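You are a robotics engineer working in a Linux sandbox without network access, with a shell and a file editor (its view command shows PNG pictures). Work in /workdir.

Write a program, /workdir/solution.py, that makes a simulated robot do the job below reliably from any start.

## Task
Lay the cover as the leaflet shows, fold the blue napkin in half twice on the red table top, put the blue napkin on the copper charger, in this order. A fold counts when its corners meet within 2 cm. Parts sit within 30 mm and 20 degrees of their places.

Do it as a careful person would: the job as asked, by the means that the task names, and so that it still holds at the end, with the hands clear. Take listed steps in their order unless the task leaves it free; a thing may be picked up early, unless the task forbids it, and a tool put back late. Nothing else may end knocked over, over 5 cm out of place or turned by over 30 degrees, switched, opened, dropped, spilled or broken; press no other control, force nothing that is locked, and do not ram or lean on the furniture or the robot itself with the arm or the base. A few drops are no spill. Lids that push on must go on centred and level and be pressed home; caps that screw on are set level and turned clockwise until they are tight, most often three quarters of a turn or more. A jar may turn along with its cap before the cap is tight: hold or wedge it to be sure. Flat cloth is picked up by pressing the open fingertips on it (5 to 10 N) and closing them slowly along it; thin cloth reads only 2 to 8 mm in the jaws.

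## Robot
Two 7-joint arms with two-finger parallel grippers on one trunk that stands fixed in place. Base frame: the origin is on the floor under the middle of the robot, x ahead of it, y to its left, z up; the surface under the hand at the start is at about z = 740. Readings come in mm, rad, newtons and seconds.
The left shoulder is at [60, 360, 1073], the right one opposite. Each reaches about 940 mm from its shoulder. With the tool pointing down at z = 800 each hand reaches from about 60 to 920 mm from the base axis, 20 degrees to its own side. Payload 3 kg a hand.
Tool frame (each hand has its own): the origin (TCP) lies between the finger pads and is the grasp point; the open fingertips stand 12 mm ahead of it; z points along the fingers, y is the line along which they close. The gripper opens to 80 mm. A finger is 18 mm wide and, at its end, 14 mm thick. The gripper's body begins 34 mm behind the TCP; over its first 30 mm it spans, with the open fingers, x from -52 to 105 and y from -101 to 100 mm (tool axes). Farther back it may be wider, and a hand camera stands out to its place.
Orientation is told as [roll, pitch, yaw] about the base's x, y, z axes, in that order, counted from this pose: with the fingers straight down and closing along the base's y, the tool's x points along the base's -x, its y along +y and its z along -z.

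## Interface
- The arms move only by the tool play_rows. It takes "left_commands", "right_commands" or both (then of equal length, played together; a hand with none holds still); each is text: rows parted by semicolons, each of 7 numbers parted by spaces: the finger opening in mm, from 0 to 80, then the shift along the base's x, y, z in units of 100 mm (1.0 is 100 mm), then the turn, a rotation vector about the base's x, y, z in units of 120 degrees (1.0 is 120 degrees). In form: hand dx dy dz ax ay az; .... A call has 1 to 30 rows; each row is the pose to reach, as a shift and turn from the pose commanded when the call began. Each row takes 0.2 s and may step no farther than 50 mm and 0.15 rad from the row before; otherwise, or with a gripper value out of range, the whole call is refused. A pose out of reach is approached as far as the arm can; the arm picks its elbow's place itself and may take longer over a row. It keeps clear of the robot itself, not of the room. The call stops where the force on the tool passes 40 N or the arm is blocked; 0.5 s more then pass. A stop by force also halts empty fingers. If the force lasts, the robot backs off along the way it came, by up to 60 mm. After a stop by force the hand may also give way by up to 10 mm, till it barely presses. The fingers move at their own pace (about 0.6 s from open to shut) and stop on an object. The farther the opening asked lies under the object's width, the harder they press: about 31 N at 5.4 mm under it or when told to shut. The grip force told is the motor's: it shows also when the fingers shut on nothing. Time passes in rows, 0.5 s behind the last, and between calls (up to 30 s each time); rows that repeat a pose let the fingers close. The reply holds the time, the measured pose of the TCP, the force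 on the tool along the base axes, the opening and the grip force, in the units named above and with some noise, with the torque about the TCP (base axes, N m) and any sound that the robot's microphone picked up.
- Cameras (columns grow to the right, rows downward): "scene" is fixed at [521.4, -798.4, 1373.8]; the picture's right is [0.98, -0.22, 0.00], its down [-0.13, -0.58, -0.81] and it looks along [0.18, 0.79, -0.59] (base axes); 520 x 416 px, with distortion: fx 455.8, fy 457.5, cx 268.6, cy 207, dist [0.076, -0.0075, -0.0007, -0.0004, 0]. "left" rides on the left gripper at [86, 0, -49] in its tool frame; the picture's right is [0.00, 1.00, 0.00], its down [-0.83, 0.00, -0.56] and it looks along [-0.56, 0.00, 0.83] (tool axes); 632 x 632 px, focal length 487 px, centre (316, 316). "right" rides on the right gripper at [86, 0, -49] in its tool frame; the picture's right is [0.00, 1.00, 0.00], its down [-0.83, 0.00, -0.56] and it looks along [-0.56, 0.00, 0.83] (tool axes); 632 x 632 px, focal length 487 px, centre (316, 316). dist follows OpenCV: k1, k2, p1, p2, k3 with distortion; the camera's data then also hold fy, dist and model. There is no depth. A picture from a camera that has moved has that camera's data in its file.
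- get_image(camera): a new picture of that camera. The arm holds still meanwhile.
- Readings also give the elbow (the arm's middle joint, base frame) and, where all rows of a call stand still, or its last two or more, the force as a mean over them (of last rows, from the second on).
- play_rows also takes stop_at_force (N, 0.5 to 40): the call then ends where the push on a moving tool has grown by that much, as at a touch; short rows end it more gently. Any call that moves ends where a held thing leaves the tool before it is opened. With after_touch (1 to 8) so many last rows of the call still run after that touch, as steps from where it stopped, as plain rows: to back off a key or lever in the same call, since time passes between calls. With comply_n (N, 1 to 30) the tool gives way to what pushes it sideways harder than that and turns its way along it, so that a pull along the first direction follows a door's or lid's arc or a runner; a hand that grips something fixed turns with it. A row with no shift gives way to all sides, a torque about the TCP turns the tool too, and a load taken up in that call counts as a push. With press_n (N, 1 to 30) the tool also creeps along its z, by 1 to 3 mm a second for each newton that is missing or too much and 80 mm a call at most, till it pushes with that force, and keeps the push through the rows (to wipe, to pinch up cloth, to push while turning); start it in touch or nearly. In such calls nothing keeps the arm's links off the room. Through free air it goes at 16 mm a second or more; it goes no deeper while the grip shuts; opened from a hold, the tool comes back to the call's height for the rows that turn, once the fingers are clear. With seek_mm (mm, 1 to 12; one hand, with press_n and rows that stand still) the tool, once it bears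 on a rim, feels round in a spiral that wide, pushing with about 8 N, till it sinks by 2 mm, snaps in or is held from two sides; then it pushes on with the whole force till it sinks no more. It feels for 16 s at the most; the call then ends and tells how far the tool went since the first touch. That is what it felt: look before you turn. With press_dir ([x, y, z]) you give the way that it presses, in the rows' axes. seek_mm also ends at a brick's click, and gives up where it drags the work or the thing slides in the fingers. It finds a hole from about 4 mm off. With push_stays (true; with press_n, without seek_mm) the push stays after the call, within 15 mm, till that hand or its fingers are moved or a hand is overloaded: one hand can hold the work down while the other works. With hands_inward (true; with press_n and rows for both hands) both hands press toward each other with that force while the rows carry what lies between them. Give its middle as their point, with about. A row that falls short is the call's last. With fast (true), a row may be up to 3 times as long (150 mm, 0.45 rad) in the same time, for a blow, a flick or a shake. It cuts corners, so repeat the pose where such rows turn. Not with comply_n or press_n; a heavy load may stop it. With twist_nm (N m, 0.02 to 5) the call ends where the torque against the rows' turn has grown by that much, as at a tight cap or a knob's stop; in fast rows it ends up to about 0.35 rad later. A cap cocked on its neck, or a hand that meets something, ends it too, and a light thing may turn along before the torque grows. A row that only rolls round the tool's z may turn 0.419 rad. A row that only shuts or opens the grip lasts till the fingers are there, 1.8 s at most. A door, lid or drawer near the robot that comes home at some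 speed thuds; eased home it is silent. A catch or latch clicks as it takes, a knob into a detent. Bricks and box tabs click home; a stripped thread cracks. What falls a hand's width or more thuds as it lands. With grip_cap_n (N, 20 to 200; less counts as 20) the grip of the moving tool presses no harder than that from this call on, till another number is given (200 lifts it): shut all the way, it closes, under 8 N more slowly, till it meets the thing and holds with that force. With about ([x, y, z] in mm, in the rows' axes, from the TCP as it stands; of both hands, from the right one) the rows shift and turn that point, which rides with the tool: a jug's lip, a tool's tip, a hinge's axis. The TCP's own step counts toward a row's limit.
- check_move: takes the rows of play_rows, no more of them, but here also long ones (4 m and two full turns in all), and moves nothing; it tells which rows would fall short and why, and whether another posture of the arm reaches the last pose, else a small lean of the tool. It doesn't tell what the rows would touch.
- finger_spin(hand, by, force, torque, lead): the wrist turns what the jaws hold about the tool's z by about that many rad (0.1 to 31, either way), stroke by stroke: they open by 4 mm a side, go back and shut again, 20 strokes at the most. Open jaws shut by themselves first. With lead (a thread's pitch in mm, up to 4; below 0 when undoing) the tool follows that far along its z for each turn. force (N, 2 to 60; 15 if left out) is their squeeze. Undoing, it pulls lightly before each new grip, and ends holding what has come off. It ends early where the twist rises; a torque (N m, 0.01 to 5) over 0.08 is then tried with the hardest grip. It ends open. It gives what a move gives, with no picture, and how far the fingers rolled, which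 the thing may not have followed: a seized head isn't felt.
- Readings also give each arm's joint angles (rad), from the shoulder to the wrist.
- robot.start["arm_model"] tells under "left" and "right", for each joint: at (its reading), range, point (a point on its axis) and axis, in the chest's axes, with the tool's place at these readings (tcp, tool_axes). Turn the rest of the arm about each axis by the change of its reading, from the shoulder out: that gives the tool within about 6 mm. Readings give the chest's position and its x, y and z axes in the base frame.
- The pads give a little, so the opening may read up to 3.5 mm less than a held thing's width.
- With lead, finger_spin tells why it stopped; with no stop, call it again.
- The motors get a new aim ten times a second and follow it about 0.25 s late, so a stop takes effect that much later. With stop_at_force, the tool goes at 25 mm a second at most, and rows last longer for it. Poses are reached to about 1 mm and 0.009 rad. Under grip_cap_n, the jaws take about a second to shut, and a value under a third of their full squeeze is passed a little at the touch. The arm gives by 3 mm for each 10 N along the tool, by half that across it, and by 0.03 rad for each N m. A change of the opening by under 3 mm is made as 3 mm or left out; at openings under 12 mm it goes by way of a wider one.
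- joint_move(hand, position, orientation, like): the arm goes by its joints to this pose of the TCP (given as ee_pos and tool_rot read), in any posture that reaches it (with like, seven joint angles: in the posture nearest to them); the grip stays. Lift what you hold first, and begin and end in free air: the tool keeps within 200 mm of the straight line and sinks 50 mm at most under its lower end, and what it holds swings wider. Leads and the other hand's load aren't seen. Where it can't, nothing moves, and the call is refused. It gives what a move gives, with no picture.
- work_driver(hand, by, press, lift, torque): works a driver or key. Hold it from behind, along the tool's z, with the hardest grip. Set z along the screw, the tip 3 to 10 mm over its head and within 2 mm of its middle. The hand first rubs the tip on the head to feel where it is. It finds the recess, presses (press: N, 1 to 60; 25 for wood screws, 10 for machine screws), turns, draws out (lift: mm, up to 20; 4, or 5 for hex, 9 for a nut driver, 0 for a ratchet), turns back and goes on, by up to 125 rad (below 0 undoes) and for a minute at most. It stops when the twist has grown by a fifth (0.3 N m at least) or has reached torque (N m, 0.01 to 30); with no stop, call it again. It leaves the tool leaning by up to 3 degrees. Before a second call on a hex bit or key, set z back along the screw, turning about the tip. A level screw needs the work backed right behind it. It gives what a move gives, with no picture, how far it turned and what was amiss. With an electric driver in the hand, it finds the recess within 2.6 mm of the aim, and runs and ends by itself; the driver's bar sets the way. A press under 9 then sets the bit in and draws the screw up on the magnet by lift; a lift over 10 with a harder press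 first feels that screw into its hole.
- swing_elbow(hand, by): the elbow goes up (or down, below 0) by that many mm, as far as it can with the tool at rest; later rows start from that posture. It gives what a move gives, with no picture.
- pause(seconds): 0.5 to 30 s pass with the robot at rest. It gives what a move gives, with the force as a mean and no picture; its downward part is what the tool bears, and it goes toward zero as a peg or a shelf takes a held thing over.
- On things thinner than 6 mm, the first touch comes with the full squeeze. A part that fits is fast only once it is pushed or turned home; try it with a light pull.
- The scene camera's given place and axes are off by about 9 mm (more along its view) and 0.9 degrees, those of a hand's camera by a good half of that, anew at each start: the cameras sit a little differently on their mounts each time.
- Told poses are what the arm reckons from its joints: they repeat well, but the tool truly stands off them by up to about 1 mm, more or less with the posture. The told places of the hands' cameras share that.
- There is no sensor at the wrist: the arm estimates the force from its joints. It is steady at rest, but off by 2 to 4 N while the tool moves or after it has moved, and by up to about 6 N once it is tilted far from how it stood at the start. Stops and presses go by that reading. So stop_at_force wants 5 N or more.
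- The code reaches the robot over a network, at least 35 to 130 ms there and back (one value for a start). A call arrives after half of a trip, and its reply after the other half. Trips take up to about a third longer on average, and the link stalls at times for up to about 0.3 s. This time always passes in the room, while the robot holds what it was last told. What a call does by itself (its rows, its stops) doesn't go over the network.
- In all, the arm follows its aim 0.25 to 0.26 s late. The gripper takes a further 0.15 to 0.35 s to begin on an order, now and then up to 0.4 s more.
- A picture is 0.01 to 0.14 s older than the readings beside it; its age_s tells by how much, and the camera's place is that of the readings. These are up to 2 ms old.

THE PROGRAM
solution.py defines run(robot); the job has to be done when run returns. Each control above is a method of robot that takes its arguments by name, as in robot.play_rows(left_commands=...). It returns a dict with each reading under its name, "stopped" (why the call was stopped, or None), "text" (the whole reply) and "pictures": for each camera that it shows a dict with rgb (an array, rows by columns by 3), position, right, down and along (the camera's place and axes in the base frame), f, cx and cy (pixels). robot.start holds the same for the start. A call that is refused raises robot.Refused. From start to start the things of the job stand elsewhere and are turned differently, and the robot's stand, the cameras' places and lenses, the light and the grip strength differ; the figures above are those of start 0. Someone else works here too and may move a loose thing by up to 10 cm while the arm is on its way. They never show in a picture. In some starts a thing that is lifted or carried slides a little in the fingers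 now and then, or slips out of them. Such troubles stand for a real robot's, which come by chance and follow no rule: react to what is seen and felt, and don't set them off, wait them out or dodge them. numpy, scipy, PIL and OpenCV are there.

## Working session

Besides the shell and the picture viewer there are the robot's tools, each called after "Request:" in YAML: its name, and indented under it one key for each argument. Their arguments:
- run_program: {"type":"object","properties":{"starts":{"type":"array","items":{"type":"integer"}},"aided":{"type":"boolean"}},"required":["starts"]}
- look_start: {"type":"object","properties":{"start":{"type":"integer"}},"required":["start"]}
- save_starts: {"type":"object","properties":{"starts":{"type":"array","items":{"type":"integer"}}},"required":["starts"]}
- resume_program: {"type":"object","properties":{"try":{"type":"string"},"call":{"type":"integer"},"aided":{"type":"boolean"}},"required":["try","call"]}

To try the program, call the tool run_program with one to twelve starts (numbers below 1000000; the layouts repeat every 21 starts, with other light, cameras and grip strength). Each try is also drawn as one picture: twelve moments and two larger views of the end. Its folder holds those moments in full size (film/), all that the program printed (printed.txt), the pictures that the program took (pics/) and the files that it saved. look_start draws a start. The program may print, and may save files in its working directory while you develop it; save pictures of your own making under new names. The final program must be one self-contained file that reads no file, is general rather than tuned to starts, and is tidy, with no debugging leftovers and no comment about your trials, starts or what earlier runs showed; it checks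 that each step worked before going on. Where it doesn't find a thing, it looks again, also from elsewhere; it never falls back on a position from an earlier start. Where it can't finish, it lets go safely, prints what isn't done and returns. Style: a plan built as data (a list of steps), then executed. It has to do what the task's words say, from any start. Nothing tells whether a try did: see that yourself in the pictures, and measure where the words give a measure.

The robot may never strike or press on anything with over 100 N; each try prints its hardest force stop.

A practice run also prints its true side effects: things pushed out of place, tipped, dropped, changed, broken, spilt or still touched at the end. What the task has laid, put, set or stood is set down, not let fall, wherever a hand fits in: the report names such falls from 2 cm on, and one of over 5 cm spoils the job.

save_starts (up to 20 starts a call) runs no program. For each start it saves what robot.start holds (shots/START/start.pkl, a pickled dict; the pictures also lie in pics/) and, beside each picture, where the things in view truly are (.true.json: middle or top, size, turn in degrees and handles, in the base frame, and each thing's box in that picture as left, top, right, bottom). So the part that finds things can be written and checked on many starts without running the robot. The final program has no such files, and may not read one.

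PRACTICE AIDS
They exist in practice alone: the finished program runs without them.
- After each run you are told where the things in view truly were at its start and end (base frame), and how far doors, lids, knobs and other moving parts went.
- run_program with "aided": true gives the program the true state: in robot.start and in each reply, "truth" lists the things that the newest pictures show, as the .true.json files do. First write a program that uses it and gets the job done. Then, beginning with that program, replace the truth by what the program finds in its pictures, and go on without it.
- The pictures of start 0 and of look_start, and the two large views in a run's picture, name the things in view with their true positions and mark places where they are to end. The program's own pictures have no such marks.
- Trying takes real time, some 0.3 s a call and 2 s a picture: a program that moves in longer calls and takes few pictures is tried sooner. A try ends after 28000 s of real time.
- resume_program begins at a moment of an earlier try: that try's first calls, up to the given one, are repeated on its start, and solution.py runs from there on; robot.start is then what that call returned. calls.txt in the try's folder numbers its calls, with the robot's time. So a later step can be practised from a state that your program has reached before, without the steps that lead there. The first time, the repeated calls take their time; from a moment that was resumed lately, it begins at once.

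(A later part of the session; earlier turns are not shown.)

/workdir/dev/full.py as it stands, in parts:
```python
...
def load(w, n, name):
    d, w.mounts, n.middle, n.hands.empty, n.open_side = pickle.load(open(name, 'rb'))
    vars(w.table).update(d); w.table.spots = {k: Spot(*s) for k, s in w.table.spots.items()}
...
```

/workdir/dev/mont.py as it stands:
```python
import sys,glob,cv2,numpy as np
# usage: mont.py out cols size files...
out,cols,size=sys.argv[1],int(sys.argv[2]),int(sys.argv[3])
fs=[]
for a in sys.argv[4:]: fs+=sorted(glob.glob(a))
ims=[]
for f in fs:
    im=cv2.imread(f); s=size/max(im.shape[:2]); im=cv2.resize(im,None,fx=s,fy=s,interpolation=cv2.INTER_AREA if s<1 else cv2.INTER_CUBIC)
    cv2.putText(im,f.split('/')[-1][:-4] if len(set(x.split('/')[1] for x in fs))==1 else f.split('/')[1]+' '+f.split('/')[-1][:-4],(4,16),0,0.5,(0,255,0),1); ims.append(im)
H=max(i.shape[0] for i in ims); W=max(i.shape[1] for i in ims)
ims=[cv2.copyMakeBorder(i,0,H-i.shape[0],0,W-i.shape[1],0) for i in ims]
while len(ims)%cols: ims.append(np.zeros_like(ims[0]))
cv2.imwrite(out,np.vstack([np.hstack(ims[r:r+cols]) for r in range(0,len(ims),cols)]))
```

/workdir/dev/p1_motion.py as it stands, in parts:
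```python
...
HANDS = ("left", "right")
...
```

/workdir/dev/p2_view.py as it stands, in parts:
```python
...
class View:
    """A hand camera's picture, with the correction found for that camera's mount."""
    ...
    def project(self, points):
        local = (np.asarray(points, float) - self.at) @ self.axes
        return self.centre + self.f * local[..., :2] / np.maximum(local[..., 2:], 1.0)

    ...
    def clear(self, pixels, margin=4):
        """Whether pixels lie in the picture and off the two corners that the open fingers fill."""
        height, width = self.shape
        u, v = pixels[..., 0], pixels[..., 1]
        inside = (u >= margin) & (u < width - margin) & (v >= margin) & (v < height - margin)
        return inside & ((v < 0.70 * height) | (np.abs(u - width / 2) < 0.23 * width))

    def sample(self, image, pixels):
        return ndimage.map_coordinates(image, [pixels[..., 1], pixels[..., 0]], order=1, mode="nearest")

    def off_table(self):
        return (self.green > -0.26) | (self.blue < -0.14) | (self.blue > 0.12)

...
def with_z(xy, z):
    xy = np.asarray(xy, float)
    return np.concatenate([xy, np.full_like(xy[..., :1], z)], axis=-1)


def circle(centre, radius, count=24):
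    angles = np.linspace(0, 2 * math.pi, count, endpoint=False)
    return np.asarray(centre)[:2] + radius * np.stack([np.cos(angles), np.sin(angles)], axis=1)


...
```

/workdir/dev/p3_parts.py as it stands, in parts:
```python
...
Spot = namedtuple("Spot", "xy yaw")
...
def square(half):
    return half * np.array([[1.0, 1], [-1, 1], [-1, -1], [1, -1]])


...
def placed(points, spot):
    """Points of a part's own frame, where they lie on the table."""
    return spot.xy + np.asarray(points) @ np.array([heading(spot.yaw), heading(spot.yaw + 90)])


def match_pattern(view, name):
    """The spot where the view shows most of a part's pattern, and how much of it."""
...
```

Request:
run_program:
  starts: [6,8,9,10,12,15,16,17]
  aided: true

```text
start 6: the program ran to its end; ended at 591 s after 343 calls; force stops 0; side effects: none; picture: runs/063_start6/film.png
truly, at the start (base frame, mm): dessert fork middle [851.0, 334.0, 746.0], turned -79.0 degrees; dessert spoon middle [769.0, 304.0, 747.0], turned -81.0 degrees; blue shot glass middle [712.0, 153.0, 774.0], turned -67.0 degrees; pink favour box middle [817.0, -429.0, 761.0], turned -48.0 degrees; gold tea light middle [795.0, 77.0, 755.0], turned -83.0 degrees; blue napkin middle [588.0, 220.0, 758.0], its own corners [[619.0, 304.0, 742.0], [673.0, 174.0, 741.0], [638.0, 104.0, 741.0], [505.0, 228.0, 741.0]], 29% lying open; red table top top [810.0, 0.0, 740.0], turned -90.0 degrees; cover charger top [650.0, -170.0, 745.0], turned -90.0 degrees; copper charger middle [650.0, -170.0, 747.0], turned -90.0 degrees
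truly, at the end (base frame, mm): dessert fork middle [634.0, 14.0, 746.0], turned 0.0 degrees; dessert spoon middle [626.0, -363.0, 747.0], turned 0.0 degrees; blue shot glass middle [797.0, -310.0, 774.0], turned -68.0 degrees; pink favour box middle [808.0, -42.0, 761.0], turned -90.0 degrees; gold tea light middle [845.0, -169.0, 755.0], turned -112.0 degrees; blue napkin middle [626.0, 235.0, 741.0], its own corners [[464.0, 410.0, 742.0], [795.0, 371.0, 741.0], [784.0, 62.0, 741.0], [461.0, 82.0, 745.0]], 96% lying open; cover charger top [650.0, -170.0, 745.0], turned -90.0 degrees
UNDONE ['5@398 the tea light is not to be seen', '7@591 the tea light is not to be seen']

start 8: the program ran to its end; ended at 570 s after 313 calls; force stops 0; side effects: cover napkin is still touched; picture: runs/063_start8/film.png
truly, at the start (base frame, mm): dessert fork middle [826.0, 331.0, 746.0], turned -89.0 degrees; dessert spoon middle [746.0, 268.0, 747.0], turned -106.0 degrees; blue shot glass middle [713.0, 27.0, 774.0], turned -128.0 degrees; pink favour box middle [733.0, -426.0, 761.0], turned -62.0 degrees; gold tea light middle [781.0, 112.0, 755.0], turned -70.0 degrees; blue napkin middle [588.0, 220.0, 758.0], its own corners [[619.0, 304.0, 742.0], [673.0, 174.0, 741.0], [638.0, 104.0, 741.0], [505.0, 228.0, 741.0]], 29% lying open; red table top top [810.0, 0.0, 740.0], turned -90.0 degrees; cover charger top [650.0, -170.0, 745.0], turned -90.0 degrees; copper charger middle [650.0, -170.0, 747.0], turned -90.0 degrees
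truly, at the end (base frame, mm): dessert fork middle [629.0, 14.0, 746.0], turned 0.0 degrees; dessert spoon middle [627.0, -361.0, 747.0], turned -1.0 degrees; blue shot glass middle [798.0, -311.0, 774.0], turned -154.0 degrees; pink favour box middle [811.0, -42.0, 761.0], turned 180.0 degrees; gold tea light middle [843.0, -172.0, 755.0], turned -101.0 degrees; blue napkin middle [558.0, 166.0, 743.0], its own corners [[517.0, 60.0, 741.0], [516.0, 61.0, 741.0], [515.0, 63.0, 745.0], [520.0, 60.0, 745.0]], 26% lying open; red table top top [810.0, 0.0, 740.0], turned -90.0 degrees; cover charger top [650.0, -170.0, 745.0], turned -90.0 degrees; copper charger middle [650.0, -170.0, 747.0], turned -90.0 degrees; leaflet middle [1016.0, -13.0, 873.0], turned -88.0 degrees
UNDONE ['F1 3', 'F2 8', '10@570 the hands did not get there (stopped in row 22 (left hand): the arm wa']

start 9: the program ran to its end; ended at 511 s after 279 calls; force stops 0; side effects: cover napkin is still touched; picture: runs/063_start9/film.png
truly, at the start (base frame, mm): dessert fork middle [776.0, 347.0, 746.0], turned -97.0 degrees; dessert spoon middle [710.0, 324.0, 747.0], turned -91.0 degrees; blue shot glass middle [752.0, 75.0, 774.0], turned -93.0 degrees; pink favour box middle [811.0, -431.0, 761.0], turned -98.0 degrees; gold tea light middle [834.0, 27.0, 755.0], turned -100.0 degrees; blue napkin middle [588.0, 220.0, 758.0], its own corners [[619.0, 304.0, 742.0], [673.0, 174.0, 741.0], [638.0, 104.0, 741.0], [505.0, 228.0, 741.0]], 29% lying open; red table top top [810.0, 0.0, 740.0], turned -90.0 degrees; cover charger top [650.0, -170.0, 745.0], turned -90.0 degrees; copper charger middle [650.0, -170.0, 747.0], turned -90.0 degrees
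truly, at the end (base frame, mm): dessert fork middle [630.0, 14.0, 746.0], turned 0.0 degrees; dessert spoon middle [630.0, -360.0, 747.0], turned 0.0 degrees; blue shot glass middle [798.0, -309.0, 774.0], turned -109.0 degrees; pink favour box middle [810.0, -43.0, 761.0], turned -180.0 degrees; gold tea light middle [844.0, -171.0, 755.0], turned 169.0 degrees; blue napkin middle [557.0, 179.0, 744.0], its own corners [[515.0, 77.0, 741.0], [513.0, 81.0, 741.0], [526.0, 89.0, 766.0], [521.0, 66.0, 744.0]], 25% lying open; red table top top [810.0, 0.0, 740.0], turned -90.0 degrees; cover charger top [650.0, -170.0, 745.0], turned -90.0 degrees; copper charger middle [650.0, -170.0, 747.0], turned -90.0 degrees; leaflet middle [989.0, -89.0, 873.0], turned -92.0 degrees
UNDONE ['F1 9', 'F2 30', '10@511 the hands did not get there (stopped in row 22 (left hand): the arm wa']

start 10: the program ran to its end; ended at 437 s after 251 calls; force stops 0; side effects: none; picture: runs/063_start10/film.png
truly, at the start (base frame, mm): dessert fork middle [872.0, 289.0, 746.0], turned -83.0 degrees; dessert spoon middle [760.0, 275.0, 747.0], turned -99.0 degrees; blue shot glass middle [713.0, 51.0, 774.0], turned -63.0 degrees; pink favour box middle [866.0, -407.0, 761.0], turned -70.0 degrees; gold tea light middle [797.0, 51.0, 755.0], turned -92.0 degrees; blue napkin middle [588.0, 220.0, 758.0], its own corners [[619.0, 304.0, 742.0], [673.0, 174.0, 741.0], [638.0, 104.0, 741.0], [505.0, 228.0, 741.0]], 29% lying open; red table top top [810.0, 0.0, 740.0], turned -90.0 degrees; cover charger top [650.0, -170.0, 745.0], turned -90.0 degrees; copper charger middle [650.0, -170.0, 747.0], turned -90.0 degrees; leaflet middle [1000.0, -81.0, 873.0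], turned -99.0 degrees
truly, at the end (base frame, mm): dessert fork middle [633.0, 11.0, 746.0], turned 0.0 degrees; dessert spoon middle [625.0, -359.0, 747.0], turned 0.0 degrees; blue shot glass middle [798.0, -312.0, 774.0], turned -78.0 degrees; pink favour box middle [808.0, -43.0, 761.0], turned 0.0 degrees; gold tea light middle [844.0, -172.0, 755.0], turned -77.0 degrees; blue napkin middle [586.0, 223.0, 739.0], its own corners [[432.0, 404.0, 736.0], [763.0, 371.0, 741.0], [735.0, 44.0, 744.0], [445.0, 80.0, 702.0]], 93% lying open; red table top top [810.0, 0.0, 740.0], turned -90.0 degrees; cover charger top [650.0, -170.0, 745.0], turned -90.0 degrees; copper charger middle [650.0, -170.0, 747.0], turned -90.0 degrees
UNDONE ["8@437 the napkin's end does not follow the fingers"]

start 12: the program ran to its end; ended at 84 s after 54 calls; force stops 0; side effects: none; picture: runs/063_start12/film.png
truly, at the start (base frame, mm): dessert fork middle [841.0, 216.0, 746.0], turned -107.0 degrees; dessert spoon middle [721.0, 243.0, 747.0], turned -83.0 degrees; blue shot glass middle [703.0, 57.0, 774.0], turned -76.0 degrees; pink favour box middle [738.0, -407.0, 761.0], turned -91.0 degrees; gold tea light middle [803.0, 58.0, 755.0], turned -71.0 degrees; blue napkin middle [588.0, 220.0, 758.0], its own corners [[619.0, 305.0, 742.0], [673.0, 174.0, 741.0], [638.0, 104.0, 741.0], [505.0, 228.0, 741.0]], 29% lying open; red table top top [810.0, 0.0, 740.0], turned -90.0 degrees; cover charger top [650.0, -170.0, 745.0], turned -90.0 degrees; copper charger middle [650.0, -170.0, 747.0], turned -90.0 degrees
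truly, at the end (base frame, mm): dessert fork middle [876.0, 202.0, 746.0], turned -84.0 degrees; dessert spoon middle [721.0, 243.0, 747.0], turned -83.0 degrees; blue shot glass middle [703.0, 57.0, 774.0], turned -76.0 degrees; pink favour box middle [738.0, -407.0, 761.0], turned -91.0 degrees; gold tea light middle [803.0, 58.0, 755.0], turned -71.0 degrees; blue napkin middle [588.0, 220.0, 758.0], its own corners [[619.0, 305.0, 742.0], [673.0, 174.0, 741.0], [638.0, 104.0, 741.0], [505.0, 228.0, 741.0]], 29% lying open; red table top top [810.0, 0.0, 740.0], turned -90.0 degrees; cover charger top [650.0, -170.0, 745.0], turned -90.0 degrees; leaflet middle [1006.0, 75.0, 873.0], turned -88.0 degrees; copper charger middle [650.0, -170.0, 747.0], turned -90.0 degrees
UNDONE ['1@84 no way to bring the fork to its place', '1@84 no way to bring the fork to its place', '1@84 no way to bring the fork to its place', '1@84 no way to bring the fork to its place']

start 15: the program ran to its end; ended at 502 s after 320 calls; force stops 0; side effects: none; picture: runs/063_start15/film.png
truly, at the start (base frame, mm): dessert fork middle [820.0, 270.0, 746.0], turned -93.0 degrees; dessert spoon middle [899.0, 374.0, 747.0], turned -91.0 degrees; blue shot glass middle [742.0, 152.0, 774.0], turned -56.0 degrees; pink favour box middle [687.0, -308.0, 761.0], turned -95.0 degrees; gold tea light middle [821.0, 135.0, 755.0], turned -104.0 degrees; blue napkin middle [588.0, 320.0, 758.0], its own corners [[619.0, 404.0, 742.0], [673.0, 274.0, 741.0], [638.0, 204.0, 741.0], [505.0, 328.0, 741.0]], 29% lying open; red table top top [810.0, 100.0, 740.0], turned -90.0 degrees; cover charger top [650.0, -70.0, 745.0], turned -90.0 degrees; copper charger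 middle [650.0, -70.0, 747.0], turned -90.0 degrees; leaflet middle [1004.0, -42.0, 873.0], turned -95.0 degrees
truly, at the end (base frame, mm): dessert fork middle [631.0, 113.0, 746.0], turned 0.0 degrees; dessert spoon middle [627.0, -266.0, 747.0], turned 0.0 degrees; blue shot glass middle [742.0, 152.0, 774.0], turned -56.0 degrees; pink favour box middle [687.0, -309.0, 761.0], turned -95.0 degrees; blue napkin middle [588.0, 320.0, 758.0], its own corners [[619.0, 404.0, 742.0], [673.0, 274.0, 741.0], [638.0, 204.0, 741.0], [505.0, 328.0, 741.0]], 29% lying open; cover charger top [650.0, -70.0, 745.0], turned -90.0 degrees
UNDONE ['2@213 the spoon is not to be seen', '2@306 the spoon is not to be seen', '2@403 the spoon is not to be seen', '2@502 the spoon is not to be seen']

start 16: the program ran to its end; ended at 490 s after 283 calls; force stops 0; side effects: cover napkin is still touched; picture: runs/063_start16/film.png
truly, at the start (base frame, mm): dessert fork middle [818.0, 240.0, 746.0], turned -72.0 degrees; dessert spoon middle [730.0, 326.0, 747.0], turned -83.0 degrees; blue shot glass middle [734.0, 144.0, 774.0], turned -102.0 degrees; pink favour box middle [872.0, -389.0, 761.0], turned -56.0 degrees; gold tea light middle [762.0, 44.0, 755.0], turned -114.0 degrees; blue napkin middle [588.0, 220.0, 758.0], its own corners [[619.0, 304.0, 742.0], [673.0, 174.0, 741.0], [638.0, 104.0, 741.0], [505.0, 228.0, 741.0]], 29% lying open; red table top top [810.0, 0.0, 740.0], turned -90.0 degrees; cover charger top [650.0, -170.0, 745.0], turned -90.0 degrees; copper charger middle [650.0, -170.0, 747.0], turned -90.0 degrees
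truly, at the end (base frame, mm): dessert fork middle [629.0, 14.0, 746.0], turned 0.0 degrees; dessert spoon middle [628.0, -360.0, 747.0], turned 0.0 degrees; blue shot glass middle [798.0, -311.0, 774.0], turned -151.0 degrees; pink favour box middle [805.0, -42.0, 761.0], turned 0.0 degrees; gold tea light middle [842.0, -172.0, 755.0], turned -84.0 degrees; blue napkin middle [558.0, 178.0, 743.0], its own corners [[509.0, 79.0, 741.0], [513.0, 82.0, 741.0], [517.0, 72.0, 745.0], [517.0, 69.0, 744.0]], 26% lying open; red table top top [810.0, 0.0, 740.0], turned -90.0 degrees; cover charger top [650.0, -170.0, 745.0], turned -90.0 degrees; copper charger middle [650.0, -170.0, 747.0], turned -90.0 degrees; leaflet middle [1012.0, 24.0, 873.0], turned -82.0 degrees
UNDONE ['F1 7', 'F2 14', '10@490 the hands did not get there (stopped in row 22 (left hand): the arm wa']

start 17: the program ran to its end; ended at 496 s after 307 calls; force stops 0; side effects: none; picture: runs/063_start17/film.png
truly, at the start (base frame, mm): dessert fork middle [882.0, 181.0, 746.0], turned -104.0 degrees; dessert spoon middle [756.0, 203.0, 747.0], turned -93.0 degrees; blue shot glass middle [702.0, 33.0, 774.0], turned -123.0 degrees; pink favour box middle [801.0, -474.0, 761.0], turned -84.0 degrees; gold tea light middle [785.0, -49.0, 755.0], turned -119.0 degrees; blue napkin middle [588.0, 120.0, 758.0], its own corners [[619.0, 204.0, 742.0], [673.0, 74.0, 741.0], [638.0, 4.0, 741.0], [505.0, 128.0, 741.0]], 29% lying open; red table top top [810.0, -100.0, 740.0], turned -90.0 degrees; cover charger top [650.0, -270.0, 745.0], turned -90.0 degrees; copper charger middle [650.0, -270.0, 747.0], turned -90.0 degrees; leaflet middle [1002.0, -268.0, 873.0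], turned -88.0 degrees
truly, at the end (base frame, mm): dessert fork middle [629.0, -87.0, 746.0], turned 0.0 degrees; dessert spoon middle [533.0, -46.0, 747.0], turned 0.0 degrees; blue shot glass middle [702.0, 33.0, 774.0], turned -123.0 degrees; pink favour box middle [801.0, -474.0, 761.0], turned -84.0 degrees; blue napkin middle [588.0, 120.0, 757.0], its own corners [[621.0, 206.0, 742.0], [673.0, 74.0, 741.0], [638.0, 4.0, 741.0], [505.0, 128.0, 741.0]], 29% lying open; red table top top [810.0, -100.0, 740.0], turned -90.0 degrees; cover charger top [650.0, -270.0, 745.0], turned -90.0 degrees; copper charger middle [650.0, -270.0, 747.0], turned -90.0 degrees
UNDONE ['2@240 the spoon is not to be seen', '2@324 the spoon is not to be seen', '2@412 the spoon is not to be seen', '2@496 the spoon is not to be seen']
```

```bash
cd /workdir; for s in 6 15 17; do echo "### $s"; head -40 runs/063_start$s/log.txt | grep -v -E 'look|corners|  T ' | cut -c1-150 | head -24; ls runs/063_start$s/pics | grep png | tr '\n' ' ' | sed 's/.png//g' | cut -c1-700; echo; done; grep STOP runs/063_start{8,9,16}/log.txt | cut -c1-450
```

```text
### 6
== 1 lay the fork  call 41 T 54
  58 fork left c80 [853, 334, -80]->[631, 14, 0] lift 85
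   STOP 71.2 stopped in row 4 (left hand): the held thing left the tool; the commanded pose is now the measured one [] {'left': ([786, 238, 841, 5, 0,
moving the fork: the left hand did not get there (stopped in row 4 (left hand): the held thing left the tool; the commanded pose is now the measured o
  78 fork left c77 [816, 299, -65]->[631, 14, 0] lift 85
== 2 lay the spoon  call 66 T 102
  106 spoon left c58 [772, 304, -80]->[630, 60, 0] lift 85
  138 spoon right c62 [635, 61, 1]->[632, -359, 0] lift 42
== 3 lay the glass  call 94 T 159
  163 glass right c83 [717, 154, 0]->[801, -309, 0] lift 70
== 4 lay the favour box  call 107 T 187
  189 favour box right c76 [821, -430, 43]->[810, -40, 0] lift 85
   STOP 199.3 stopped in row 4 (right hand): the held thing left the tool; the commanded pose is now the measured one [] {'right': ([820, -431, 829, 0
moving the favour box: the right hand did not get there (stopped in row 4 (right hand): the held thing left the tool; the commanded pose is now the me
  204 favour box right c76 [825, -434, -44]->[810, -40, 0] lift 85
== 5 lay the tea light  call 129 T 228
  236 tea light left c55 [797, 76, 0]->[710, 80, 0] lift 28
  276 tea light right c68 [711, 81, 0]->[846, -169, 0] lift 28
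lay the tea light: the tea light is not to be seen
== 5 lay the tea light  call 226 T 398
== 6 spread the napkin  call 226 T 398
  pinch left True 1.5 0.0
  pinch right True 2.0 0.0
  taut 295 [[100, 540], [100, 245]]
000_left 000_right 000_scene 001_right 004_right 007_right 009_right 011_right 014_right 016_right 020_left 022_left 024_left 027_left 029_left 031_left 034_left 036_left 040_right 042_right 045_right 049_left 051_left 054_left 064_left 066_left 069_left 080_left 083_left 086_left 097_left 101_right 103_right 115_right 118_right 120_right 131_right 133_right 136_right 144_right 146_right 157_right 160_left 162_left 172_left 176_right 178_right 180_right 184_left 187_right 197_right 199_right 202_right 204_right 206_right 208_right 211_left 215_right 218_left 221_right 223_right 227_left 230_right 233_left 236_right 240_left 243_right 246_left 250_right 253_left 255_left 257_left 259_left 261

### 15
== 1 lay the fork  call 43 T 62
  64 fork left c61 [823, 269, -93]->[631, 113, 0] lift 85
== 2 lay the spoon  call 56 T 88
  93 spoon left c261 [903, 374, -90]->[610, 160, 0] lift 70
  128 spoon right c103 [613, 156, 1]->[631, -260, 0] lift 56
lay the spoon: the spoon is not to be seen
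== 2 lay the spoon  call 134 T 213
lay the spoon: the spoon is not to be seen
== 2 lay the spoon  call 196 T 306
lay the spoon: the spoon is not to be seen
== 2 lay the spoon  call 258 T 403
lay the spoon: the spoon is not to be seen
000_left 000_right 000_scene 001_right 004_right 007_right 009_right 011_right 014_right 016_right 020_left 023_left 025_left 027_left 030_left 032_left 035_left 037_left 041_right 044_right 046_right 050_left 053_left 055_left 058_left 069_left 072_left 075_left 087_left 091_right 094_right 106_right 108_right 110_right 113_right 115_right 117_right 119_right 121_right 124_right 126_right 128_right 130_right 133_right 136_left 138_left 141_left 143_left 145_left 147_left 149_left 152_left 154_left 156_left 158_left 161_left 164_right 166_right 169_right 171_right 173_right 175_right 177_right 181_left 184_right 187_left 191_right 193_right 196_left 200_right 203_left 206_right 209_left 213_

### 17
== 1 lay the fork  call 39 T 59
  65 fork left c208 [883, 181, -104]->[650, 260, 0] lift 42
  92 fork left c57 [652, 258, -2]->[631, -86, 0] lift 70
== 2 lay the spoon  call 64 T 113
  117 spoon left c58 [759, 204, -92]->[630, -40, 0] lift 85
  150 spoon right c61 [632, -39, 0]->[629, -459, 0] lift 42
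lay the spoon: the spoon is not to be seen
== 2 lay the spoon  call 140 T 240
lay the spoon: the spoon is not to be seen
== 2 lay the spoon  call 195 T 324
lay the spoon: the spoon is not to be seen
== 2 lay the spoon  call 251 T 412
lay the spoon: the spoon is not to be seen
000_left 000_right 000_scene 001_right 004_right 007_right 009_right 011_right 014_right 016_right 020_left 022_left 024_left 027_left 029_left 032_left 036_right 038_right 041_right 043_right 047_left 050_left 053_left 066_left 068_left 080_left 083_left 086_left 097_left 101_right 103_right 105_right 107_right 110_right 112_right 114_right 116_right 120_left 122_left 126_right 128_right 130_right 134_left 136_left 138_left 141_right 145_left 148_right 151_right 153_right 156_left 158_left 161_left 164_right 166_right 168_right 171_right 173_right 175_right 177_right 179_right 182_right 184_right 186_right 188_right 190_right 193_right 195_right 197_right 200_left 204_right 206_right 209_le

runs/063_start8/log.txt:   STOP 242.8 stopped in row 4 (left hand): the held thing left the tool; the commanded pose is now the measured one [] {'left': ([784, 112, 828, 0, 0, -45], [784, 112, 828, 0, 0, -45], [357, 271, 1175])}
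runs/063_start8/log.txt:   STOP 570.0 stopped in row 22 (left hand): the arm was blocked (arm near the other arm); the commanded pose is now the measured one [] {'left': ([650, 188, 753, 0, 0, -160], [651, 148, 753, 0, 0, -184], [347, 505, 1133]), 'right': ([464, 151, 753, 0, 0, 21], [464, 191, 753, 0, 0, -4], [113, -58, 1185])}
runs/063_start9/log.txt:   STOP 510.6 stopped in row 22 (left hand): the arm was blocked (arm near the other arm); the commanded pose is now the measured one [] {'left': ([651, 196, 754, 0, 0, -160], [650, 157, 753, 0, 0, -184], [342, 520, 1113]), 'right': ([464, 160, 753, 0, 0, 21], [464, 200, 753, 0, 0, -4], [110, -54, 1176])}
runs/063_start16/log.txt:   STOP 490.4 stopped in row 22 (left hand): the arm was blocked (arm near the other arm); the commanded pose is now the measured one [] {'left': ([653, 194, 753, 0, 0, -161], [650, 156, 753, 0, 0, -184], [345, 511, 1126]), 'right': ([463, 162, 754, 0, 0, 19], [463, 199, 753, 0, 0, -4], [114, -56, 1180])}
```

```bash
cd /workdir; python3 dev/mont.py tmp/a.png 4 400 runs/063_start6/pics/{172_left,176_right,178_right,197_right}.png runs/063_start15/pics/{094,106,108,110}_right.png runs/063_start17/pics/{086_left,097_left,101_right,103_right}.png; cat dev/data.py | head -60; ls shots | tr '\n' ' '
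```

```text
import pickle,glob,sys,json
def load(pattern):
    out=[]
    for f in sorted(glob.glob(pattern)):
        log=pickle.load(open(f,'rb'))
        T={t['name']:t for e in log for t in e['truth']}
        for h in HANDS:
            S=[];cs=[]
            for e in log:
                if e['hand']==h and e['tag']=='cal':
                    v=View(e['pic']); r=find_charger(v)
                    if r: S.append((v,r[1])); cs.append(r[0])
            m,c,e=fit_mount(S,cs[0])
            for k,e in enumerate(log):
                if e['hand']==h: out.append((f.split('/')[1]+':%d'%k,e['tag'],View(e['pic'],m),T))
    return out
def shots():
    out=[]
    for i in range(20):
        d=pickle.load(open(f'shots/{i}/start.pkl','rb'))
        T={t['name']:t for c in ('scene','left','right') for t in json.load(open(f'shots/{i}/pics/000_{c}.true.json'))['things']}
        for h in HANDS: out.append((f'shot{i}{h}','start',View(d['pictures'][h]),T))
    return out
NAMES={'fork':'dessert fork','spoon':'dessert spoon','glass':'blue shot glass','box':'pink favour box','light':'gold tea light'}
np.set_printoptions(precision=1,suppress=True,linewidth=200)
0 1 10 11 12 13 14 15 16 17 18 19 2 3 4 5 6 7 8 9 
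```

View /workdir/tmp/a.png

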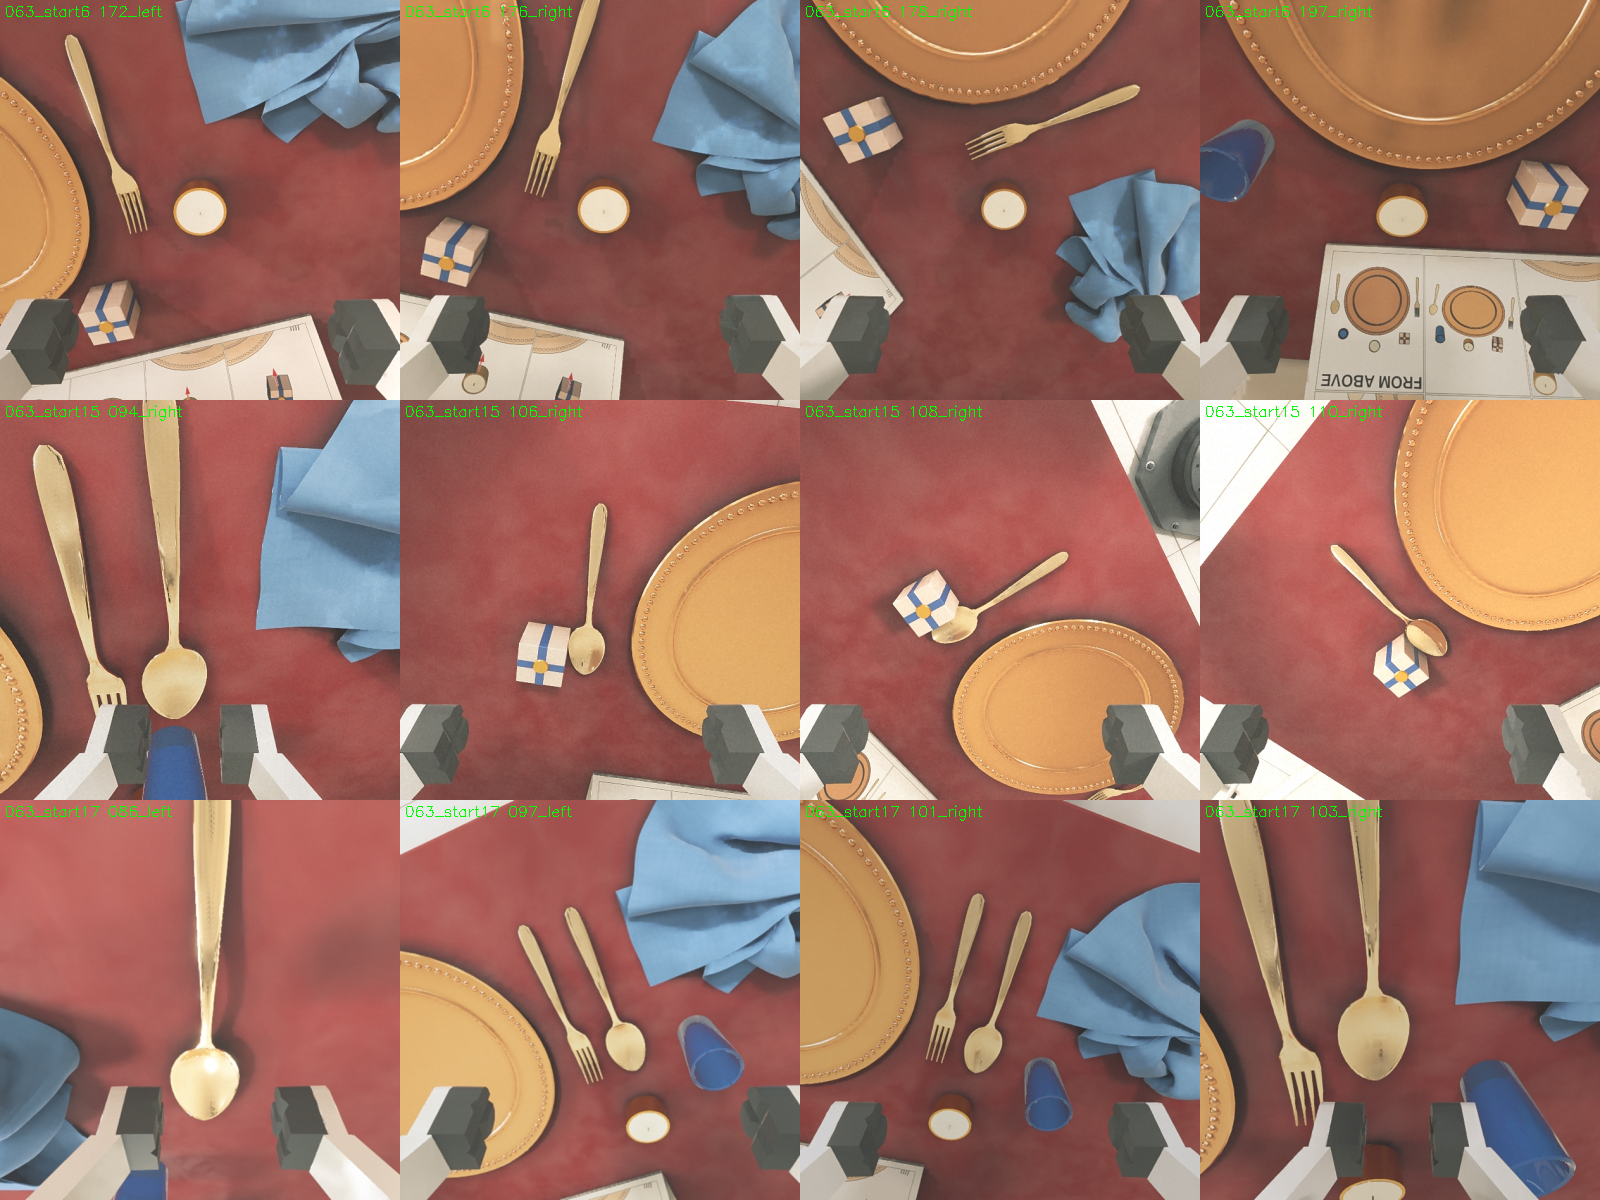

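```bash
cd /workdir; ls runs/063_start17/pics | head -8; cat runs/063_start17/pics/105_right.json | cut -c1-900; ls runs/063_start17; python3 dev/mont.py tmp/a.png 4 400 runs/063_start17/pics/{105_right,107_right,110_right,112_right}.png; ls runs | wc -l; find runs -name '*_left.png' -o -name '*_right.png' | wc -l; cat dev/h.py | head -20
```

```text
000_left.json
000_left.png
000_right.json
000_right.png
000_scene.json
000_scene.png
001_right.json
001_right.png
{"position": [511.6, -77.9, 1022.2], "right": [-0.3015, 0.9535, 0.0027], "down": [0.8679, 0.2732, 0.4149], "along": [0.3948, 0.1275, -0.9099], "f": 487.3, "cx": 316.0, "cy": 316.0, "age_s": 0.096}
calls.txt
film
film.png
log.txt
pics
printed.txt
s_0.pkl
s_140.pkl
s_195.pkl
s_251.pkl
s_39.pkl
s_64.pkl
solution.py
97
2462


import pickle
np.set_printoptions(precision=1, suppress=True, linewidth=200)
LAID = {'-170': '015_start13', '-70': '015_start15', '-270': '015_start17'}
def resumed(robot, run):
    w = Workplace(robot)
    d, w.mounts = pickle.load(open('/workdir/runs/%s/laid.pkl' % run, 'rb'))
    vars(w.table).update(d); w.table.spots = {n: Spot(*s) for n, s in w.table.spots.items()}
    play = w.arms.play
    def spy(paths, openings=None, **o):
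        s = play(paths, openings, **o)
        if s and 'stop_at_force' not in o:
            print('   STOP', s, [l for l in w.arms.reply['text'].split('\n') if 'reach' in l or 'clear' in l or 'short' in l], {h: (w.arms.measured(h).round().tolist(), p[-1].round().tolist()) for h, p in paths.items()})
        return s
    w.arms.play = spy
    return w
def cs_of(w, h, xy, yaw, dist=230, pitch=10):
    w.go(h, *w.way_to(h, viewpoint([*xy[:2], 742], dist, yaw, pitch)), opening=80)
    cs = Shape(w.view(h)).corners()
```

View /workdir/tmp/a.png

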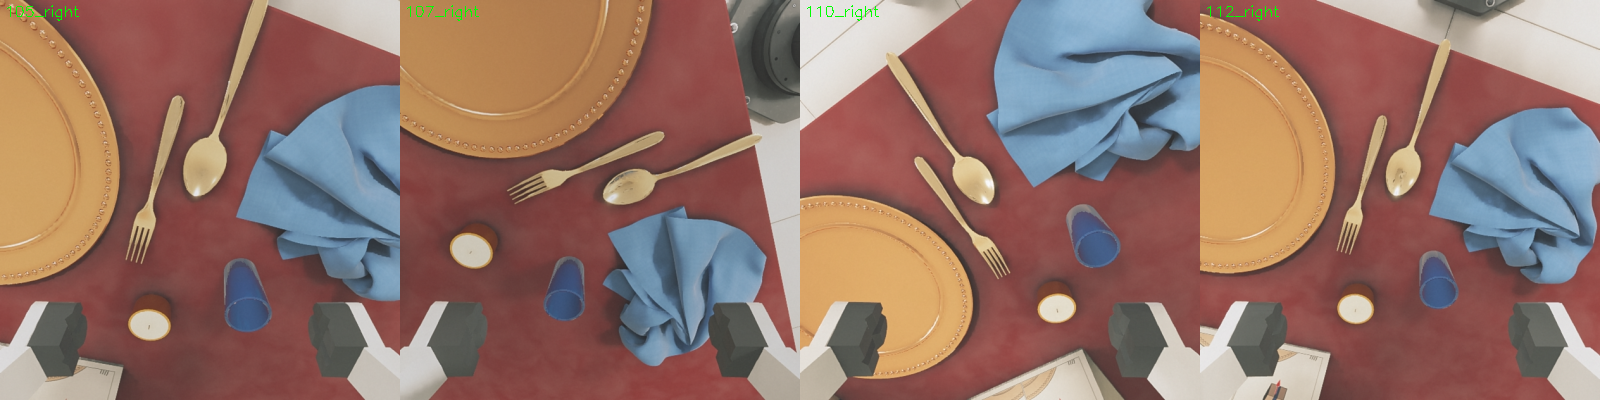

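Request:
save_starts:
  starts: [1001,1002,1003,1004,1005,1006,1008,1009,1010,1011,1012,1013,1014,1015,1016,1017,1018,1019,1020,1021]

```text
shots/1001: start.pkl, pics/000_scene.true.json, pics/000_right.true.json, pics/000_left.true.json
shots/1002: start.pkl, pics/000_scene.true.json, pics/000_right.true.json, pics/000_left.true.json
shots/1003: start.pkl, pics/000_scene.true.json, pics/000_right.true.json, pics/000_left.true.json
shots/1004: start.pkl, pics/000_scene.true.json, pics/000_right.true.json, pics/000_left.true.json
shots/1005: start.pkl, pics/000_scene.true.json, pics/000_right.true.json, pics/000_left.true.json
shots/1006: start.pkl, pics/000_scene.true.json, pics/000_right.true.json, pics/000_left.true.json
shots/1008: start.pkl, pics/000_scene.true.json, pics/000_right.true.json, pics/000_left.true.json
shots/1009: start.pkl, pics/000_scene.true.json, pics/000_right.true.json, pics/000_left.true.json
shots/1010: start.pkl, pics/000_scene.true.json, pics/000_right.true.json, pics/000_left.true.json
shots/1011: start.pkl, pics/000_scene.true.json, pics/000_right.true.json, pics/000_left.true.json
shots/1012: start.pkl, pics/000_scene.true.json, pics/000_right.true.json, pics/000_left.true.json
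shots/1013: start.pkl, pics/000_scene.true.json, pics/000_right.true.json, pics/000_left.true.json
shots/1014: start.pkl, pics/000_scene.true.json, pics/000_right.true.json, pics/000_left.true.json
shots/1015: start.pkl, pics/000_scene.true.json, pics/000_right.true.json, pics/000_left.true.json
shots/1016: start.pkl, pics/000_scene.true.json, pics/000_right.true.json, pics/000_left.true.json
shots/1017: start.pkl, pics/000_scene.true.json, pics/000_right.true.json, pics/000_left.true.json
shots/1018: start.pkl, pics/000_scene.true.json, pics/000_right.true.json, pics/000_left.true.json
shots/1019: start.pkl, pics/000_scene.true.json, pics/000_right.true.json, pics/000_left.true.json
shots/1020: start.pkl, pics/000_scene.true.json, pics/000_right.true.json, pics/000_left.true.json
shots/1021: start.pkl, pics/000_scene.true.json, pics/000_right.true.json, pics/000_left.true.json
```

Request:
save_starts:
  starts: [2016,2017,2018,2019,2020,2021,2022,2023,2024,2025,2026,2027,2028,2029,2030,2031,2032,2033,2034,2035]

```text
shots/2016: start.pkl, pics/000_scene.true.json, pics/000_right.true.json, pics/000_left.true.json
shots/2017: start.pkl, pics/000_scene.true.json, pics/000_right.true.json, pics/000_left.true.json
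shots/2018: start.pkl, pics/000_scene.true.json, pics/000_right.true.json, pics/000_left.true.json
shots/2019: start.pkl, pics/000_scene.true.json, pics/000_right.true.json, pics/000_left.true.json
shots/2020: start.pkl, pics/000_scene.true.json, pics/000_right.true.json, pics/000_left.true.json
shots/2021: start.pkl, pics/000_scene.true.json, pics/000_right.true.json, pics/000_left.true.json
shots/2022: start.pkl, pics/000_scene.true.json, pics/000_right.true.json, pics/000_left.true.json
shots/2023: start.pkl, pics/000_scene.true.json, pics/000_right.true.json, pics/000_left.true.json
shots/2024: start.pkl, pics/000_scene.true.json, pics/000_right.true.json, pics/000_left.true.json
shots/2025: start.pkl, pics/000_scene.true.json, pics/000_right.true.json, pics/000_left.true.json
shots/2026: start.pkl, pics/000_scene.true.json, pics/000_right.true.json, pics/000_left.true.json
shots/2027: start.pkl, pics/000_scene.true.json, pics/000_right.true.json, pics/000_left.true.json
shots/2028: start.pkl, pics/000_scene.true.json, pics/000_right.true.json, pics/000_left.true.json
shots/2029: start.pkl, pics/000_scene.true.json, pics/000_right.true.json, pics/000_left.true.json
shots/2030: start.pkl, pics/000_scene.true.json, pics/000_right.true.json, pics/000_left.true.json
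shots/2031: start.pkl, pics/000_scene.true.json, pics/000_right.true.json, pics/000_left.true.json
shots/2032: start.pkl, pics/000_scene.true.json, pics/000_right.true.json, pics/000_left.true.json
shots/2033: start.pkl, pics/000_scene.true.json, pics/000_right.true.json, pics/000_left.true.json
shots/2034: start.pkl, pics/000_scene.true.json, pics/000_right.true.json, pics/000_left.true.json
shots/2035: start.pkl, pics/000_scene.true.json, pics/000_right.true.json, pics/000_left.true.json
```

```bash
cd /workdir; python3 -c "print(1007%21, 2015%21, 2036%21)"; cat > tmp/col.py <<'EOF'
import sys,glob,json,pickle
exec(''.join(open('/workdir/dev/'+f).read() for f in ('p1_motion.py','p2_view.py','p3_parts.py')))
np.set_printoptions(precision=2,suppress=True,linewidth=200)
S={}
for d in sorted(glob.glob('shots/*')):
    st=pickle.load(open(d+'/start.pkl','rb'))
    T={t['name']:t for c in ('scene','left','right') for t in json.load(open(f'{d}/pics/000_{c}.true.json'))['things']}
    for h in HANDS:
        v=View(st['pictures'][h])
        tab=~v.off_table()
        g0,b0,l0=[np.median(a[tab]) for a in (v.green,v.blue,v.light)]
        S.setdefault('table',[]).append([g0,b0,0,0,l0])
        def add(name,pts,z):
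            px=v.project(with_z(np.array(pts,float),z))
            if not v.clear(px,10).all(): return
            g,b,l=[np.median(v.sample(a,px)) for a in (v.green,v.blue,v.light)]
            S.setdefault(name,[]).append([g,b,g-g0,b-b0,l/l0])
        def P(n): 
            t=T[n]; return np.array(t.get('middle',t.get('top')))[:2]
        def Y(n):
            t=T[n]; return [t[k] for k in t if 'turn' in k or 'yaw' in k][0]
        if 'gold tea light' in T: add('light',circle(P('gold tea light'),6),769.5)
        if 'blue shot glass' in T: add('glass',circle(P('blue shot glass'),6),804)
        if 'pink favour box' in T: add('box',placed(square(12),Spot(P('pink favour box'),Y('pink favour box'))),780)
        if 'dessert spoon' in T: add('bowl',circle(placed([60,0],Spot(P('dessert spoon'),Y('dessert spoon'))),7),745)
        add('charger',circle(P('copper charger'),50)[::3],745)
        add('napkin',circle(P('blue napkin'),40),760)
for k,a in S.items():
    a=np.array(a); print(k,len(a)); print(np.percentile(a,[0,5,50,95,100],axis=0).T)
EOF
python3 tmp/col.py
```

```text
20 20 20Traceback (most recent call last):
  File "/workdir/tmp/col.py", line 22, in <module>
    if 'gold tea light' in T: add('light',circle(P('gold tea light'),6),769.5)
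                                                 ~^^^^^^^^^^^^^^^^^^
  File "/workdir/tmp/col.py", line 19, in P
    t=T[n]; return np.array(t.get('middle',t.get('top')))[:2]
                   ~~~~~~~~~~~~~~~~~~~~~~~~~~~~~~~~~~~~~~^^^^
IndexError: too many indices for array: array is 0-dimensional, but 1 were indexed
```

```bash
cd /workdir; python3 -c "
import json; print(json.load(open('shots/1001/pics/000_left.true.json'))['things'][0])"
```

```text
{'name': 'dessert fork', 'centre': [823.0, 237.0, 746.0], 'size': [180.0, 22.0, 13.0], 'yaw': -71.0, 'tilt': 0, 'foot_top_z': [740.0, 753.0], 'box': [285, 415, 448, 467]}
```

```bash
cd /workdir; sed -i "s/t.get('middle',t.get('top'))/t['centre']/" tmp/col.py; python3 tmp/col.py
```

```text
table 120
[[ -0.67  -0.64  -0.59  -0.52  -0.48]
 [ -0.1   -0.08  -0.05   0.     0.03]
 [  0.     0.     0.     0.     0.  ]
 [  0.     0.     0.     0.     0.  ]
 [ 72.58  85.75 106.46 131.69 147.77]]
bowl 58
[[-0.31 -0.17 -0.09 -0.03 -0.  ]
 [-0.35 -0.34 -0.24 -0.16 -0.1 ]
 [ 0.32  0.41  0.5   0.58  0.62]
 [-0.3  -0.28 -0.21 -0.12 -0.08]
 [ 0.7   1.62  1.77  1.89  1.99]]
napkin 54
[[0.14 0.15 0.21 0.28 0.33]
 [0.1  0.11 0.14 0.2  0.21]
 [0.76 0.79 0.81 0.83 0.84]
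 [0.14 0.16 0.19 0.21 0.22]
 [1.31 1.43 1.6  1.74 1.8 ]]
charger 60
[[-0.4  -0.35 -0.24 -0.19 -0.17]
 [-0.51 -0.47 -0.43 -0.38 -0.38]
 [ 0.13  0.2   0.34  0.41  0.42]
 [-0.42 -0.42 -0.39 -0.35 -0.34]
 [ 1.46  1.52  1.66  1.74  1.77]]
light 43
[[-0.06 -0.05 -0.02  0.02  0.06]
 [-0.11 -0.09 -0.05 -0.   -0.  ]
 [ 0.5   0.5   0.58  0.61  0.63]
 [-0.07 -0.04 -0.01  0.04  0.05]
 [ 1.82  1.92  2.13  2.36  2.45]]
glass 35
[[0.26 0.27 0.31 0.38 0.39]
 [0.3  0.34 0.37 0.42 0.43]
 [0.81 0.82 0.9  0.97 1.01]
 [0.37 0.38 0.42 0.44 0.45]
 [0.9  0.93 1.02 1.13 1.15]]
box 23
[[-0.19 -0.17 -0.08 -0.03 -0.01]
 [-0.23 -0.18 -0.12 -0.05 -0.02]
 [ 0.35  0.36  0.47  0.56  0.61]
 [-0.15 -0.13 -0.07 -0.01  0.  ]
 [ 1.18  1.77  2.02  2.19  2.21]]
```

```bash
cd /workdir; cat >> tmp/col.py <<'EOF'
print()
for k,a in S.items():
    if k=='table': continue
    a=np.array(a); g0=a[:,0]-a[:,2]; b0=a[:,1]-a[:,3]
    out=[]
    for y in (a[:,0],a[:,1]):
        X=np.c_[g0+.59,b0+.05,np.ones(len(a))]; c=np.linalg.lstsq(X,y,rcond=None)[0]; out.append('%s sd %.3f -> %.3f'%(c,y.std(),(y-X@c).std()))
    print(k,*out)
import cv2
from PIL import Image
for f,p in (('runs/063_start6/pics/197_right',(318,342)),('runs/063_start6/pics/172_left',(315,335)),('runs/063_start6/pics/176_right',(322,332))):
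    j=json.load(open(f+'.json')); j['rgb']=np.array(Image.open(f+'.png'))[...,:3]; v=View(j); tab=~v.off_table()
    print([round(float(np.median(a[tab])),2) for a in (v.green,v.blue,v.light)],[round(float(np.median(a[p[1]-12:p[1]+12,p[0]-12:p[0]+12])),2) for a in (v.green,v.blue,v.light)], match_pattern(v,'tea light'))
EOF
python3 tmp/col.py | tail -9
```

```text
bowl [-0.25  0.58 -0.11] sd 0.051 -> 0.049 [-1.    1.8  -0.27] sd 0.055 -> 0.040
napkin [ 0.98 -0.03  0.22] sd 0.038 -> 0.015 [0.36 0.6  0.14] sd 0.029 -> 0.013
charger [-0.48  0.84 -0.25] sd 0.049 -> 0.045 [-0.23  1.07 -0.44] sd 0.030 -> 0.021
light [ 0.24  0.21 -0.02] sd 0.024 -> 0.020 [-0.25  0.85 -0.06] sd 0.028 -> 0.024
glass [0.2  0.11 0.31] sd 0.034 -> 0.033 [-0.21  1.15  0.37] sd 0.028 -> 0.016
box [-0.65  1.61 -0.09] sd 0.044 -> 0.033 [-0.59  1.96 -0.11] sd 0.046 -> 0.031
[-0.51, -0.08, 76.1] [-0.07, -0.16, 191.38] (Spot(xy=array([1038.12,  -29.48]), yaw=0.0), np.float32(0.58850104))
[-0.58, -0.08, 95.19] [-0.05, -0.09, 224.16] (Spot(xy=array([709.,  82.]), yaw=0.0), np.float32(0.9957336))
[-0.53, -0.07, 89.39] [-0.06, -0.12, 219.6] (Spot(xy=array([707.99,  85.03]), yaw=0.0), np.float32(0.6233672))
```

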